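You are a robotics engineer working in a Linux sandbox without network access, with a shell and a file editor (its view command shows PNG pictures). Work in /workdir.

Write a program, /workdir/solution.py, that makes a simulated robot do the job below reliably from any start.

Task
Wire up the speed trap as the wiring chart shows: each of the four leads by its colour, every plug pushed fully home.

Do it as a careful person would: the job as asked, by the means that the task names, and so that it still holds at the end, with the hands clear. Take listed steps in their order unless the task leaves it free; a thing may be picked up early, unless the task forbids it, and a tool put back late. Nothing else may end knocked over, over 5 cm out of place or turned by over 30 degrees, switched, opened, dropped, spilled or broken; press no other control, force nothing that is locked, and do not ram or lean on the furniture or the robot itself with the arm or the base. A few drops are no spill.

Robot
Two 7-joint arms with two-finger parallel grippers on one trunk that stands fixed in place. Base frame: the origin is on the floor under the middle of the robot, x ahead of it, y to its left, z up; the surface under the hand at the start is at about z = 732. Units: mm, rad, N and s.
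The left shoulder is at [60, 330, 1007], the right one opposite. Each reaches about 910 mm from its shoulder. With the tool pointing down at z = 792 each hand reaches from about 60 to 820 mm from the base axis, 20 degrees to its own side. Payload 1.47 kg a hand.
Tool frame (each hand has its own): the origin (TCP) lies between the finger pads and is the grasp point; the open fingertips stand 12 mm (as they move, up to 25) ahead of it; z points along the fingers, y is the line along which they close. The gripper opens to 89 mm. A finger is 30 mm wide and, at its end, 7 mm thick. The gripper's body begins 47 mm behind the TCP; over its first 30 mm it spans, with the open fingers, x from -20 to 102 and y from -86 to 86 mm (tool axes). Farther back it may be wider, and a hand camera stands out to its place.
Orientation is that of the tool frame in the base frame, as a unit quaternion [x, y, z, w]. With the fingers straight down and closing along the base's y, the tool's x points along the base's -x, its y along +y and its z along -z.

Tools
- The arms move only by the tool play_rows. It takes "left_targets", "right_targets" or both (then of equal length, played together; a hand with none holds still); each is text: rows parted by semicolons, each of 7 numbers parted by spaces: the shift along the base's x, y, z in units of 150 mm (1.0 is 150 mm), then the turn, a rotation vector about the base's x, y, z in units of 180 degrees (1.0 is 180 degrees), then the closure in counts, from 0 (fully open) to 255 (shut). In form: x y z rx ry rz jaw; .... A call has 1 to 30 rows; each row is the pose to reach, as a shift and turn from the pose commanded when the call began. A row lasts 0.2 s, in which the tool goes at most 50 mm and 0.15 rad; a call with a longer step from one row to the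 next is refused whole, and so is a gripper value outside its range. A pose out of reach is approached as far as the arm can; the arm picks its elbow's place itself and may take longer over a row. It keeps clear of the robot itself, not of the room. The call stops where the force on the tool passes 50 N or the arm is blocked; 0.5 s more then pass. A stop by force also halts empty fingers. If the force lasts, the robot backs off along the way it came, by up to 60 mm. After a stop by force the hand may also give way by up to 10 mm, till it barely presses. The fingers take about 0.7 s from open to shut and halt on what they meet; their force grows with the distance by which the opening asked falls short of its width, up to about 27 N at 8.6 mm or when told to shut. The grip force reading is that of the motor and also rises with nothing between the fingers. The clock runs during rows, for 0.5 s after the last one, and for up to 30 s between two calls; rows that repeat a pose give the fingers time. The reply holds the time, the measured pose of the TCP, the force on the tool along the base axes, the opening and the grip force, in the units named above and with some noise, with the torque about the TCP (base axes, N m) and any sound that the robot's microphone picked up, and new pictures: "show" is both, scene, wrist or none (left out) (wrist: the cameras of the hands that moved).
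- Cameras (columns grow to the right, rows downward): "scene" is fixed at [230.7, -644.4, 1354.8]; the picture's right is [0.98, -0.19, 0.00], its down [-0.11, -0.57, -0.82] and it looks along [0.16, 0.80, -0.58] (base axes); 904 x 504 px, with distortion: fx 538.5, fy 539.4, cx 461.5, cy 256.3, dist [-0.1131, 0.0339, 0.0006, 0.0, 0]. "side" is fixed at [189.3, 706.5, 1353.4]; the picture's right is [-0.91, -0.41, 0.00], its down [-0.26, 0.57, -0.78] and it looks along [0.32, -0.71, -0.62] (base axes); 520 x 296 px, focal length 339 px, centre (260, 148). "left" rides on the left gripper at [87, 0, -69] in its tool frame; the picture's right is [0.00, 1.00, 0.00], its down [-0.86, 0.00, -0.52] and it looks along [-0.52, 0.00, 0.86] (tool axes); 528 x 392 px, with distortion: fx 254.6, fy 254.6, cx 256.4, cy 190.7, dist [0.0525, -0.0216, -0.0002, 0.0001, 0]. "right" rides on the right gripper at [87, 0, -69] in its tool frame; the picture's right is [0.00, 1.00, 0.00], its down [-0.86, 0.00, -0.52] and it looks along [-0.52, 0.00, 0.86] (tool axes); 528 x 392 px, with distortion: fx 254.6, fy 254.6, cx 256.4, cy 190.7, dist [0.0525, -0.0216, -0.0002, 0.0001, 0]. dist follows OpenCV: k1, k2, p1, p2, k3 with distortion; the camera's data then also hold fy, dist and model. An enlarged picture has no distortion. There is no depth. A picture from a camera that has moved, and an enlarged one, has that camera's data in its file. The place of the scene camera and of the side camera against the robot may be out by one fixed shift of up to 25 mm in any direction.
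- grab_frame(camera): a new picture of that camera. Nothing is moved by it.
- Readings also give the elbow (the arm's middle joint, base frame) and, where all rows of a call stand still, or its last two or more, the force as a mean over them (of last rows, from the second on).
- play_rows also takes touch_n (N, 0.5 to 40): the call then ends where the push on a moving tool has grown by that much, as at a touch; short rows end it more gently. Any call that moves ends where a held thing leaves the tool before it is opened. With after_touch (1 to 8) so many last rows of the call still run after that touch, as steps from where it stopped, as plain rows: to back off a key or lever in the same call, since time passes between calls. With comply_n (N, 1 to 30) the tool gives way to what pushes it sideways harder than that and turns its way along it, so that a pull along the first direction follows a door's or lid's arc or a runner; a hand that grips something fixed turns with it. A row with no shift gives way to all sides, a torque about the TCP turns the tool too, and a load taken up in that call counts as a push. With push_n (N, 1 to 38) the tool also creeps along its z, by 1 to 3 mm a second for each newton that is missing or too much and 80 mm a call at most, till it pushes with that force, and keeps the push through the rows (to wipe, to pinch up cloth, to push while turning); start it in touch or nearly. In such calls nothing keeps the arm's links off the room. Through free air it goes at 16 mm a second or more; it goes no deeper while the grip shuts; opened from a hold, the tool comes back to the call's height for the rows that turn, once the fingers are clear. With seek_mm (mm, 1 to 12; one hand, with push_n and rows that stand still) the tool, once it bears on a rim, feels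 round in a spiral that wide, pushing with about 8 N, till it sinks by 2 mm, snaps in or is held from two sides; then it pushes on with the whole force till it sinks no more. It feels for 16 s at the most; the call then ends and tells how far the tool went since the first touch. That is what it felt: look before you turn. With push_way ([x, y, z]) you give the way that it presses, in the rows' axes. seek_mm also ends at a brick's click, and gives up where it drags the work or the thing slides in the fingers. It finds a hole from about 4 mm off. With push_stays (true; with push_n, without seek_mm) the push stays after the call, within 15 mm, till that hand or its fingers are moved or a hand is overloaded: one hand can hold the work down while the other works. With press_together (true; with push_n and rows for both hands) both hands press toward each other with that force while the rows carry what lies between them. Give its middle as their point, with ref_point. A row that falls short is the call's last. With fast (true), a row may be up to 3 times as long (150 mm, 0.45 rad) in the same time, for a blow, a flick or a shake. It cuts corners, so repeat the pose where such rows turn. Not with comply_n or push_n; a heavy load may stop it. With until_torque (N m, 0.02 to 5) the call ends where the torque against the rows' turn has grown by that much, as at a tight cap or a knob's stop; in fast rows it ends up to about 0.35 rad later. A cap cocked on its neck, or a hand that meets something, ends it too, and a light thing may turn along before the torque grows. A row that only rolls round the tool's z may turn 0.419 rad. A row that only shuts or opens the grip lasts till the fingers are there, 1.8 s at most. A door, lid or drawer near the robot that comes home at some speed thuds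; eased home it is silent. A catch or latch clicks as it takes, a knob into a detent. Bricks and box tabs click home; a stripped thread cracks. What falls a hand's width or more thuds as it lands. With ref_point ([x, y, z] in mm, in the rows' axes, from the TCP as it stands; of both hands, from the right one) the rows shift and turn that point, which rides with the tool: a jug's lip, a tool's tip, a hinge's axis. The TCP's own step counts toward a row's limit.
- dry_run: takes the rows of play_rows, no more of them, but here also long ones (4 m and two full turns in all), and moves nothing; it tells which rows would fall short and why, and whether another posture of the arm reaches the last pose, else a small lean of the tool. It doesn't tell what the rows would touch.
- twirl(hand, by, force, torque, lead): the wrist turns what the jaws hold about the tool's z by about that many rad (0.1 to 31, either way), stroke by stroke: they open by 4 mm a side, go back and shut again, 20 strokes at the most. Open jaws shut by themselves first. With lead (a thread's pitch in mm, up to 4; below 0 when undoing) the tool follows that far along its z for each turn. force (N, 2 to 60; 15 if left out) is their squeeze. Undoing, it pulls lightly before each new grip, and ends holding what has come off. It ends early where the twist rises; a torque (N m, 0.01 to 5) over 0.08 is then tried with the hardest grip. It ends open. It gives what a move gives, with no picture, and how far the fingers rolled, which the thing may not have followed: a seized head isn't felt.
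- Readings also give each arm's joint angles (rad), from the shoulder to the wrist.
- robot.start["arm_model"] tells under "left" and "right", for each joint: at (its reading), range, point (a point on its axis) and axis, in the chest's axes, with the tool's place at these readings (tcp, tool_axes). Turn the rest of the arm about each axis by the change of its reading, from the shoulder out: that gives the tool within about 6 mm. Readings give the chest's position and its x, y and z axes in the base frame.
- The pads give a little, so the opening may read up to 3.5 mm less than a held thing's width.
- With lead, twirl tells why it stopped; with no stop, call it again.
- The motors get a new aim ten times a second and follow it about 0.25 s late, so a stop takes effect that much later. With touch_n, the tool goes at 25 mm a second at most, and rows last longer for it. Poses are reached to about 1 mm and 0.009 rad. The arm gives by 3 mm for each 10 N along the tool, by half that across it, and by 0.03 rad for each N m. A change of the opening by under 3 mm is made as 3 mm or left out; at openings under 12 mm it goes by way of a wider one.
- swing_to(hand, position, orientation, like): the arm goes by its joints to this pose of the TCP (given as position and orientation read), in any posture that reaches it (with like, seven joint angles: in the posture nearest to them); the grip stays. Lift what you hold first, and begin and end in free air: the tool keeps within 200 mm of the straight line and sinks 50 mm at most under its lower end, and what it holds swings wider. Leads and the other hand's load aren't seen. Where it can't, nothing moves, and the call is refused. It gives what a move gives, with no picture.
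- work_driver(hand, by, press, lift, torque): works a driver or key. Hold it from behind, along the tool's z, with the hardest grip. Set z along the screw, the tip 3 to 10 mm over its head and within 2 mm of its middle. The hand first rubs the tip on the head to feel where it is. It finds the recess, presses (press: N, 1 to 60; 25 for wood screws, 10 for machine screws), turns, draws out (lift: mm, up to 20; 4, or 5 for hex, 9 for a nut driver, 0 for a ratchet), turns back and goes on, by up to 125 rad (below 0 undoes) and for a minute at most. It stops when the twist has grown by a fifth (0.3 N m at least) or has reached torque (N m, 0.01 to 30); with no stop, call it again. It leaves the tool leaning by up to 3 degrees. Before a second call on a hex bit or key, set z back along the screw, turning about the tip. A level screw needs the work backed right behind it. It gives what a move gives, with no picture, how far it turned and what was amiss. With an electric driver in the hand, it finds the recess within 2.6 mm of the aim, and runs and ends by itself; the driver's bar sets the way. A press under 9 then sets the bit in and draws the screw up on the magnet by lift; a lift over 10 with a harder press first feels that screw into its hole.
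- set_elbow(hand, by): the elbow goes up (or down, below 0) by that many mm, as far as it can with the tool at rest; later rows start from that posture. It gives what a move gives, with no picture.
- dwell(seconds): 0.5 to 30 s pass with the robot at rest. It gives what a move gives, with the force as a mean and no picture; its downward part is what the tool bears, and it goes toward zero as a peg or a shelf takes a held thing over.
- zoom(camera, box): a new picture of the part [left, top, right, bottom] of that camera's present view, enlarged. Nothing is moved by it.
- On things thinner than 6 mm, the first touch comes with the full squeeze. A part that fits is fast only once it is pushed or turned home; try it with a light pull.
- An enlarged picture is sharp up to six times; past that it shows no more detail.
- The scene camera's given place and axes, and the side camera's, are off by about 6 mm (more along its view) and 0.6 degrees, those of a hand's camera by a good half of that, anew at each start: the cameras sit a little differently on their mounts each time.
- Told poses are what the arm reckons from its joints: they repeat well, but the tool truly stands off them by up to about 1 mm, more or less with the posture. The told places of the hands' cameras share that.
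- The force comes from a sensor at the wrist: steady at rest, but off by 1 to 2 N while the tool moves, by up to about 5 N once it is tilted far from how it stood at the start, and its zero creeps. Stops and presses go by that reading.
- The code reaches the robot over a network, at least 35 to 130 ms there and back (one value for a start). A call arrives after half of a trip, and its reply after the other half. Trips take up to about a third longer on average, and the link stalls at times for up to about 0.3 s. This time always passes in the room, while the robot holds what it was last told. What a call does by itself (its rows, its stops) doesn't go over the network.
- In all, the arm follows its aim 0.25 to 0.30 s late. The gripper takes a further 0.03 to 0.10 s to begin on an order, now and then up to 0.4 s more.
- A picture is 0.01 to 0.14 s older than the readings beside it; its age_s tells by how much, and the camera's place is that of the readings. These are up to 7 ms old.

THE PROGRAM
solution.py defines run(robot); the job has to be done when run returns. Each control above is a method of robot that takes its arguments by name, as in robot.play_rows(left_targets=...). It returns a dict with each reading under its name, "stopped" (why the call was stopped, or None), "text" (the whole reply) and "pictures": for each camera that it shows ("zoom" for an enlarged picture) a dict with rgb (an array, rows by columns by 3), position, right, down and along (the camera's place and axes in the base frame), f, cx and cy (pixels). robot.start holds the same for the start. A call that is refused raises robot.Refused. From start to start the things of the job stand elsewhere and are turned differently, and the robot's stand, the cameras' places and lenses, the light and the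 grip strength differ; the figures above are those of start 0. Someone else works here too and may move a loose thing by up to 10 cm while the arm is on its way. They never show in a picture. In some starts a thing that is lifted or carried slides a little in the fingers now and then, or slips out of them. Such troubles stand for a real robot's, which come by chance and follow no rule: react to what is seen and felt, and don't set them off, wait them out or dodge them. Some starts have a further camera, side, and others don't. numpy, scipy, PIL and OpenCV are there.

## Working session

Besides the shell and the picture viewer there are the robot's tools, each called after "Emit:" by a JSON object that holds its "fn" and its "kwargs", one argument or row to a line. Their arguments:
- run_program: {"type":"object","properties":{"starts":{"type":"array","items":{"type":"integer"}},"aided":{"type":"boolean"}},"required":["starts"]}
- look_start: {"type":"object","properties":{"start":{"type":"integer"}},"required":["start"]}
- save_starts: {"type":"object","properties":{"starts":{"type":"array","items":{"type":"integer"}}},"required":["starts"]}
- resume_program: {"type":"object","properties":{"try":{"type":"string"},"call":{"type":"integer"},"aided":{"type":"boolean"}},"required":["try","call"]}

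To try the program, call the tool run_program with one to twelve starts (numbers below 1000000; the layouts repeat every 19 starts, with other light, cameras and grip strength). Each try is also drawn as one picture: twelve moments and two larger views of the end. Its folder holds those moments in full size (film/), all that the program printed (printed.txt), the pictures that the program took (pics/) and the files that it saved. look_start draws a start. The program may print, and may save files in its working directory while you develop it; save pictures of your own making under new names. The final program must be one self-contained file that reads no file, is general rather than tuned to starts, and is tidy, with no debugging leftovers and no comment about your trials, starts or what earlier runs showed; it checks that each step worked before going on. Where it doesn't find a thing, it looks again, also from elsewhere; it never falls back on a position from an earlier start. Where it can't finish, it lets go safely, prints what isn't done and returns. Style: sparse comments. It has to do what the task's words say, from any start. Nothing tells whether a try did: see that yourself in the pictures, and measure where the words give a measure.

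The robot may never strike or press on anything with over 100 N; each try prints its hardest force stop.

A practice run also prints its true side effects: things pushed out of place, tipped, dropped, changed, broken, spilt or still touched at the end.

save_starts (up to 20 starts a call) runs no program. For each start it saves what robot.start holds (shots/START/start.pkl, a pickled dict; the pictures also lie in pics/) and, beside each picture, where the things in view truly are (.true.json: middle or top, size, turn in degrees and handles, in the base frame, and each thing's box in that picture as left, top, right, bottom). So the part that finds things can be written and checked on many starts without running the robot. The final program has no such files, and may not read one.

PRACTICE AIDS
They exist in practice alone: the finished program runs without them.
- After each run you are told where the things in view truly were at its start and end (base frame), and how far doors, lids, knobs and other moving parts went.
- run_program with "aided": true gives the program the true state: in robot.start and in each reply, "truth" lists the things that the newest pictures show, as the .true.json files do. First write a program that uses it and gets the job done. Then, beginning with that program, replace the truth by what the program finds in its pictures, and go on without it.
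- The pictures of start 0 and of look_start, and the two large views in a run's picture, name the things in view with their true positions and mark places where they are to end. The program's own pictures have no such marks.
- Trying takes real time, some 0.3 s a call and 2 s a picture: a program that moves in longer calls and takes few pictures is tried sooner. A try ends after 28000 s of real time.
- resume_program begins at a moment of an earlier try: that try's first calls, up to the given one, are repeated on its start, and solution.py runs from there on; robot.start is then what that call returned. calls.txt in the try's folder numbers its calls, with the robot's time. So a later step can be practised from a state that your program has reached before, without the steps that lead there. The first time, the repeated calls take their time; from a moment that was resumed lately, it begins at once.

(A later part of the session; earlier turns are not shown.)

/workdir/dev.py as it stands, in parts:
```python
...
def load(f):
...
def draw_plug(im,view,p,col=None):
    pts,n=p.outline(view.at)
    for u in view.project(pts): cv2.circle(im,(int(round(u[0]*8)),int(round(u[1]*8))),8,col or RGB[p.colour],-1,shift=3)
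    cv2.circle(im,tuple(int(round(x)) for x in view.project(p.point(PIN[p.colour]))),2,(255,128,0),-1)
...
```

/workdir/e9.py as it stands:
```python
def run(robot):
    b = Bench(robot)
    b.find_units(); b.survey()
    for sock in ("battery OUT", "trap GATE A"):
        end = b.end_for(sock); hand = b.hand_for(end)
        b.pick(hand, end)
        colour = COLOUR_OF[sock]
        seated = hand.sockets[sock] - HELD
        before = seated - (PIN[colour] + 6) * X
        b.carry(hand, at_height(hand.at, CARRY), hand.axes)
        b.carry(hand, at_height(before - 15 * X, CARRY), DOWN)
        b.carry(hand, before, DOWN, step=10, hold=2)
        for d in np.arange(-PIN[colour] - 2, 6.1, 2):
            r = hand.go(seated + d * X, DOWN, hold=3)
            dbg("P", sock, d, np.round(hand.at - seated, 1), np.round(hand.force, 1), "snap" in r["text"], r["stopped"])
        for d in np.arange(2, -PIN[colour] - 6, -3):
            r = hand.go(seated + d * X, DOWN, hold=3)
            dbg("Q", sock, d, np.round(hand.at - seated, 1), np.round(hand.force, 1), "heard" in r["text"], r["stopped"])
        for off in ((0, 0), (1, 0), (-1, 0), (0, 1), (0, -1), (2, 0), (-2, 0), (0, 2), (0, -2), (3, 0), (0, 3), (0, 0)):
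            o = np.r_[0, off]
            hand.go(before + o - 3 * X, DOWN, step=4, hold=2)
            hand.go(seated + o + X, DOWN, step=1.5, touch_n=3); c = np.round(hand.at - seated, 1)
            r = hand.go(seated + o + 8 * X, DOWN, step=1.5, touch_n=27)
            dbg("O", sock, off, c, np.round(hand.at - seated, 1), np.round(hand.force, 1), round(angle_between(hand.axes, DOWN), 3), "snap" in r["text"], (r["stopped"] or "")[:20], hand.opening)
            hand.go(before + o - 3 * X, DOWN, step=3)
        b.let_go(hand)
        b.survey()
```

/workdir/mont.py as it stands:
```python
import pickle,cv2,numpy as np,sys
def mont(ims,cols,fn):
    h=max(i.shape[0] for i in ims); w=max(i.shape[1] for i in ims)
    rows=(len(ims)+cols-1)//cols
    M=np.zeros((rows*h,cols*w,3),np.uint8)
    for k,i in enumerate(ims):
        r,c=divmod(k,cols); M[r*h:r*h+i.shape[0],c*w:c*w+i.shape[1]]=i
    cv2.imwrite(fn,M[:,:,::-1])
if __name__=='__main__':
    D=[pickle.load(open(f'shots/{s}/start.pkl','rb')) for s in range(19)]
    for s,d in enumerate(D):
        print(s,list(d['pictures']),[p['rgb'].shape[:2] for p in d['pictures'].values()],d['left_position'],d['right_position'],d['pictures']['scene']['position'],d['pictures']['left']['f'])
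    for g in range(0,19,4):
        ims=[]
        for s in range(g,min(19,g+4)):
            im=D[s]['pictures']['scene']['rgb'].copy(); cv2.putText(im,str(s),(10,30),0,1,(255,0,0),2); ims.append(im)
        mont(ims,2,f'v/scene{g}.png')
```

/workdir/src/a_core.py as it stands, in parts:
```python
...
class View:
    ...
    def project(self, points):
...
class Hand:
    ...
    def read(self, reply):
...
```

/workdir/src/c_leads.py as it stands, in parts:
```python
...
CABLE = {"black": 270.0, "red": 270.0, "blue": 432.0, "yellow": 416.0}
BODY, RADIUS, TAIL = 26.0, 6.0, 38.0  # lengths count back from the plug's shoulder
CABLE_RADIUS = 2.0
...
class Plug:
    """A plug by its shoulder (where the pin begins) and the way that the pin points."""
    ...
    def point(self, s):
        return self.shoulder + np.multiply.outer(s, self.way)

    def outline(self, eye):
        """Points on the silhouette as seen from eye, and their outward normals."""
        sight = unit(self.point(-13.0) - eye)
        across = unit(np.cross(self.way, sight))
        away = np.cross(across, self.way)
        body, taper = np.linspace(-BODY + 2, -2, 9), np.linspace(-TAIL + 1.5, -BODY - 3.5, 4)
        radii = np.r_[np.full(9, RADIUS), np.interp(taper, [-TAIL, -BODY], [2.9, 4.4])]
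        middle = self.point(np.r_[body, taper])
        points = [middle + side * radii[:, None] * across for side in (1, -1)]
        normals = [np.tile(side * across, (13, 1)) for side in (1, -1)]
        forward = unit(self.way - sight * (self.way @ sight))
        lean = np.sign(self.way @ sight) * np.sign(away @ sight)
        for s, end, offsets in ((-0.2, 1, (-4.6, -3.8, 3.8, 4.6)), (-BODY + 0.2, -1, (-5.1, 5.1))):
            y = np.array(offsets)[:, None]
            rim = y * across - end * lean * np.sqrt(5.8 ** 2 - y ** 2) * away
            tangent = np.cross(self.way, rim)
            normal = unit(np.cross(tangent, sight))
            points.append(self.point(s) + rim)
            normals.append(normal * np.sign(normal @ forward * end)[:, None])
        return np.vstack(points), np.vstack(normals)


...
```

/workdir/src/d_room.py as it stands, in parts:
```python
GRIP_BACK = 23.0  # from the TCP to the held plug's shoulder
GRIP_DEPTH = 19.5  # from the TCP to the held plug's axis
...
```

```bash
cd /workdir && grep -E "^[PQO] |touch|close" runs/014_start14/log.txt | grep -v "^    " | sed 's/battery //; s/trap GATE //; s/  */ /g' | cut -c1-130
```

```text
saved d002_close
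 close [-1. 1. 0.] [-86. 99. 6.] [-0.17 0.98 0. ] 1.0
 touch -0.2 [ 0.3 -0.2 -0.7]
P OUT -12.0 [-12.5 -0.1 -0.2] [ 0. -0.1 -0.1] False None
P OUT -10.0 [-9.8 0.2 0.8] [ 0.1 -0. -0.3] False None
P OUT -8.0 [-8.1 -0.7 -0.4] [ 0.2 0.1 -0.2] False None
P OUT -6.0 [-7.5 -0.5 -0.9] [-1.8 -1.8 -1.8] False None
P OUT -4.0 [-5.3 -0.4 -0.9] [-4.4 -2.7 -2.2] False None
P OUT -2.0 [-4.1 -0.5 -0.9] [-7.4 -4.3 -2.4] False None
P OUT 0.0 [-2.2 -0.8 -0.9] [-11.9 -5.2 -0.2] False None
P OUT 2.0 [ 2.3 -0.3 -0.9] [-9.1 -6.5 -5. ] True None
P OUT 4.0 [ 2.4 -0.4 -0.8] [-12.3 -6. -3.6] False None
P OUT 6.0 [ 2.5 -0.5 -0.8] [-18.6 -7.5 -2.6] False None
Q OUT 2.0 [ 2.5 -0.2 -0.8] [-17.9 -9. -5. ] False None
Q OUT -1.0 [ 2.4 -0.6 -0.5] [ -7.6 -9.1 -11. ] False None
Q OUT -4.0 [ 1.9 -0.5 1.5] [ 1.9 -11. -14.3] False None
Q OUT -7.0 [ 0.6 -0.4 3.3] [ 14.2 -11. -15.4] False None
Q OUT -10.0 [-15.3 5.5 2.8] [-0.1 -0.2 0.3] True None
Q OUT -13.0 [-13.2 -0. -0.6] [ 0.1 0.2 -0.1] False None
O OUT (0, 0) [-6.8 -0. -0.2] [-5.7 -0.2 -3. ] [-23.4 -0.1 6.6] 0.032 False 12.1
O OUT (1, 0) [-6.8 0.8 -0.6] [-5.6 1.5 -3.4] [-23.4 0.4 6.8] 0.035 False 12.1
O OUT (-1, 0) [-7.2 -0.7 -0.5] [-3.6 -0.8 -2.2] [-22.4 0.3 6.9] 0.033 False 12.1
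O OUT (0, 1) [-4.1 -0.7 0.6] [ 0.8 -0.5 0.4] [-12.6 -3.5 5.2] 0.015 False 12.1
O OUT (0, -1) [-4.5 -0.5 0.1] [ 1.8 -0.5 -0.6] [-14.3 -2.5 10.1] 0.016 False 12.1
O OUT (2, 0) [-3.5 1.8 -0.8] [ 1.2 -0.3 -0.8] [-10.6 -5.8 1.4] 0.023 False 12.1
O OUT (-2, 0) [-3.3 -1. -1. ] [ 1.6 -0.9 -0.7] [-11.7 4. 2.8] 0.013 False 12.1
O OUT (0, 2) [-3.4 -0.7 0.2] [ 1.6 -0.5 0.2] [-12.6 -4.1 0.3] 0.015 False 12.1
O OUT (0, -2) [-3.1 -0.4 -2. ] [-2.3 -0.3 -1.6] [-21.8 0.3 11.7] 0.022 False 12.1
O OUT (3, 0) [-3.3 2.4 -0.3] [-2.9 2.3 -0.7] [-21.4 -1.7 10.3] 0.021 False 12.1
O OUT (0, 3) [-3.2 0.1 2.7] [ 1.4 -0.7 1. ] [-11.5 -0.6 0.4] 0.022 False 12.1
O OUT (0, 0) [-3.4 -0.8 0.8] [ 1.8 -0.3 0.7] [-15.7 -2.7 12.2] 0.014 False 12.1
saved d004_close
 close [0.2 2.1 0.5] [-216.2 -274.1 7. ] [ 0.07 -1. 0.04] 1.0
 touch 0.3 [ 0.1 0.4 -1.1]
P A -16.0 [-16.7 0.4 0.2] [-0. 0.4 -0.5] False None
P A -14.0 [-14.1 0.3 -0.5] [-1.5 0.1 -1.4] False None
P A -12.0 [-13. 0. -0.9] [-3.7 1.9 -3. ] False None
P A -10.0 [-10.8 -0.2 -1. ] [-4.8 1.1 -3.7] False None
P A -8.0 [-8.2 0. -1.1] [-3.8 1.4 -5.4] False None
P A -6.0 [-7.3 -0.1 -0.5] [-6.3 1.2 -5.2] False None
P A -4.0 [-6.4 -0.4 -0.7] [-10.3 0.6 -3.9] False None
P A -2.0 [-1.4 0. -0.1] [-9.8 0.6 -5.4] True None
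P A 0.0 [-1.2 -0.1 0.2] [-11.3 0.7 -4.4] False None
P A 2.0 [-1.2 -0.1 0.2] [-17.4 0.4 -1.9] False None
P A 4.0 [ 1.1 0. -1. ] [-22.9 -1. 0.6] False None
P A 6.0 [ 4.6 0.1 -1.3] [-24.1 -0.7 -0.4] False None
Q A 2.0 [ 4.6 -0.2 -1.3] [-16.7 0.4 -7. ] False None
Q A -1.0 [ 4.6 0. -0.2] [ -6.1 2.6 -13. ] False None
Q A -4.0 [ 3.9 -0.1 1.2] [ 8.5 3. -17.3] False None
Q A -7.0 [-0.7 0. 5.8] [ 16.5 2. -12.6] False None
Q A -10.0 [-17.9 0.5 1.2] [ 2. 0.1 -0.4] True None
Q A -13.0 [-15.8 0.1 -1. ] [-4.2 0.5 -0.8] False None
Q A -16.0 [-15.9 -0.4 -1.1] [-4.2 1.2 -1.7] False None
Q A -19.0 [-15.7 0.8 1.9] [-0.2 0.1 -0.5] False None
O A (0, 0) [-15.8 -0.3 0. ] [2. 0.2 0.8] [-0. 0.1 -0.4] 0.003 False stopped in row 13 (r 0.0
O A (1, 0) [ 1. 1. -0.7] [8.3 0.8 0. ] [-0.1 -0. -0.2] 0.004 False 0.0
O A (-1, 0) [ 0.8 -0.9 0. ] [ 8.3 -1.5 0.1] [-0. 0.3 -0.5] 0.005 False 0.0
O A (0, 1) [ 1.1 -0.5 1.5] [7.7 0.5 1.5] [-0.1 0.2 -0.3] 0.004 False 0.0
O A (0, -1) [ 0.9 -0.1 -1.2] [ 7.9 0.3 -0.9] [-0.2 -0. -0.3] 0.006 False 0.0
O A (2, 0) [0.4 2.2 0.1] [8.3 2. 0.1] [ 0.1 0.1 -0.3] 0.005 False 0.0
O A (-2, 0) [ 0.9 -2.3 -0.5] [ 8.6 -1.8 -0.2] [-0. 0.3 -0.3] 0.007 False 0.0
O A (0, 2) [-0.1 0.5 2.8] [8.9 0. 2.1] [ 0.1 0.5 -0.4] 0.007 False 0.0
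O A (0, -2) [ 0.6 0.7 -2.1] [ 7.9 -0.3 -2.5] [-0. 0.2 0. ] 0.007 False 0.0
O A (3, 0) [ 1. 2.9 -0.6] [8.6 3.3 0.3] [-0.3 0.9 0.3] 0.011 False 0.0
O A (0, 3) [ 1.2 -0.6 3. ] [7.6 0.2 3.7] [-0.2 0.5 -0.3] 0.005 False 0.0
O A (0, 0) [ 0.9 0.6 -0.1] [ 8.5 -0.1 -0.1] [-0.2 0.3 -0.4] 0.007 False 0.0
```

```bash
cd /workdir && grep -B8 "_seats" runs/012_start16/log.txt | cut -c1-260; grep -B8 "_seats" runs/012_start2/log.txt | cut -c1-100; for s in 0 1 2 9 10 12 14 16 17 18; do grep adjust runs/012_start$s/log.txt | sed -n '2p;4p' | sed 's/.*\] \[/[/; s/  */ /g' | cut -c1-42 | tr '\n' ' '; echo; done
```

```text
    l [-10.1 180.  161.7] off [ 0.1  0.5 -0.6] 0.005 w 88.8 0.2 F [ 6.99999892e-01 -3.88824258e-04  1.40000000e-01] j7 -2.791  t 696.2 
    r [ -10.1 -100.   161.7] off [0.4 0.6 0.1] 0.005 w 88.8 0.0 F [ 0.51996866 -0.19008576 -0.08      ] j7 -2.416  t 696.2 
    l [-10.1 110.  161.7] off [-0.   0.1 -0.6] 0.007 w 88.8 0.1 F [ 0.82971103 -0.52046095  0.27      ] j7 -2.67  t 697.8 
    r [ -10.1 -170.   161.7] off [-0.7 -0.3 -0.2] 0.004 w 88.8 0.0 F [-0.26005442 -0.32995712 -0.31      ] j7 -2.454  t 697.8 
    l [-10.1  40.  161.7] off [-1.2 59.2 -0.1] 0.009 w 88.8 0.0 F [ 7.99999877e-01 -4.44370581e-04  1.00000000e-01] j7 -2.644  t 698.9 
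    r [ -10.1 -240.   161.7] off [-0.4 34.4 -0.1] 0.004 w 88.8 0.0 F [ 0.10006597  0.3999835  -0.1       ] j7 -2.494  t 698.9 
    l [-10.1 -30.  161.7] off [ -2.2 127.2  -0.5] 0.007 w 88.8 0.0 F [ 0.79988878 -0.20044434 -0.1       ] j7 -2.639  t 699.9 
    r [ -10.1 -310.   161.7] off [-0.7 70.7  0.4] 0.006 w 88.8 0.0 F [-0.19991754  0.50003298 -0.2       ] j7 -2.541  t 699.9 
saved d043_seats
    l [-10.1 180.  161.7] off [-0.2 -0.1  0.3] 0.004 w 88.8 0.1 F [-1.11680648  1.97181218  0.49    
    r [ -10.1 -100.   161.7] off [-0.8 -0.8 -0.1] 0.007 w 88.8 0.1 F [-0.21055318 -0.12910213 -0.44 
    l [-10.1 110.  161.7] off [ 0.2 -0.5  0.4] 0.007 w 88.8 0.1 F [-0.83787627  1.31135936  0.34    
    r [ -10.1 -170.   161.7] off [-0.4  0.9 -0.1] 0.003 w 88.8 0.0 F [-0.59221499 -0.51747599 -0.35 
    l [-10.1  40.  161.7] off [-0.7  0.5 -0.5] 0.005 w 88.8 0.0 F [-0.9975682   1.50161836  0.67    
    r [ -10.1 -240.   161.7] off [-0.4 -0.9 -0.2] 0.003 w 88.8 0.0 F [-0.42208845 -0.48820216 -0.41 
    l [-10.1 -30.  161.7] off [-0.3 22.5 -0.5] 0.008 w 88.8 0.0 F [-0.8964341   2.20145541  0.3     
    r [ -10.1 -310.   161.7] off [ 0.5  0.6 -0.1] 0.004 w 88.8 0.0 F [-0.60084852 -0.19743621 -0.3  
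saved d044_seats
[-1.93 1.45 5.08 -0.8 -0.22 0.16 0.01 -0.  [ 4.48 -0.6 1.35 -0.04 -0.51 -0.07 0.03 -0 
[-4.54 -4.27 -2.25 -0.44 0.47 -0.54 -0.01  [-1.94 4.86 -4.92 0.15 0.43 0.38 -0. 0.01  
[ 6.96 -1.53 -0.95 -0.53 -0.73 -0.02 -0.05 [ 2.02 2.11 3.83 -0.63 -0.23 -0.7 0.01 0.0 
[ 2.3 -0.72 3.65 -0.66 0.29 -0.32 -0. -0.  [ 1.8 1.36 9.44 0.31 0.41 0.28 -0.09 0.22  
[-4.14 1.52 -3.82 -0.41 0.46 -0.59 0.01 0. [ 2.560e+00 3.400e+00 -1.041e+01 -7.400e-0 
[ 1.11 1.94 -0.23 0.15 -0.74 -0.14 0. -0.0 [ 0.46 1.01 -4.7 -0.18 -0.31 0.17 0. -0.02 
[-0.19 -1.82 -8.23 0.28 0.01 -0.32 -0.02 - [-2.63 -0.18 0.77 0.02 0.02 -0.32 -0.01 0. 
[ 1.09 0.6 0.58 -0.25 -0.12 0.16 0. -0. 0. [-1.81 2.41 2.44 -0.47 0.22 0.31 -0. 0.01  
[ 1.88 0.86 -4.7 0.1 0.82 0.37 0.02 -0.01  [ 2.06 -1.57 -1.52 -0.22 0.35 -0.02 -0.05  
[ 0.67 2.39 -8.86 -0.45 0.16 -0.01 0. -0.  [-1.15 -2.16 3.49 -0.35 -0.32 0.06 0. -0.0 
```

```bash
cd /workdir && sed -i 's/^BODY, RADIUS, TAIL = 26.0/BODY, RADIUS, TAIL = 28.0/; s/np.linspace(-TAIL + 1.5, -BODY - 3.5, 4)/np.linspace(-TAIL + 1.5, -BODY - 2.5, 4)/' src/c_leads.py && cat > t6.py <<'E'
exec(open('dev.py').read())
ims=[]
for pat in sys.argv[1:]:
  for f in sorted(glob.glob(pat)):
    d=load(f); v=d['views'][0]; at,ax=d['pose']; im=(255*(v.rgb/255.)**.75).astype(np.uint8)
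    p=Plug(d['colour'],at+ax@[-GRIP_BACK,0,GRIP_DEPTH],-ax[:,0]); draw_plug(im,v,p)
    c=v.project(p.point(-8.0)).astype(int); im=np.pad(im,((150,150),(150,150),(0,0)))[c[1]+150-150:c[1]+150+190,c[0]+150-90:c[0]+150+90].copy()
    cv2.putText(im,f.split('start')[1][:8],(2,12),0,.4,(255,255,255),1); ims.append(im)
mont(ims,9,'v/a.png')
E
python3 t6.py 'runs/012_start2/d*held.pkl' 'runs/012_start12/d*held.pkl' 'runs/012_start16/d0[0-2]*held.pkl' 'runs/012_start17/d0[0-2]*held.pkl'
```

```text
(no output)
```

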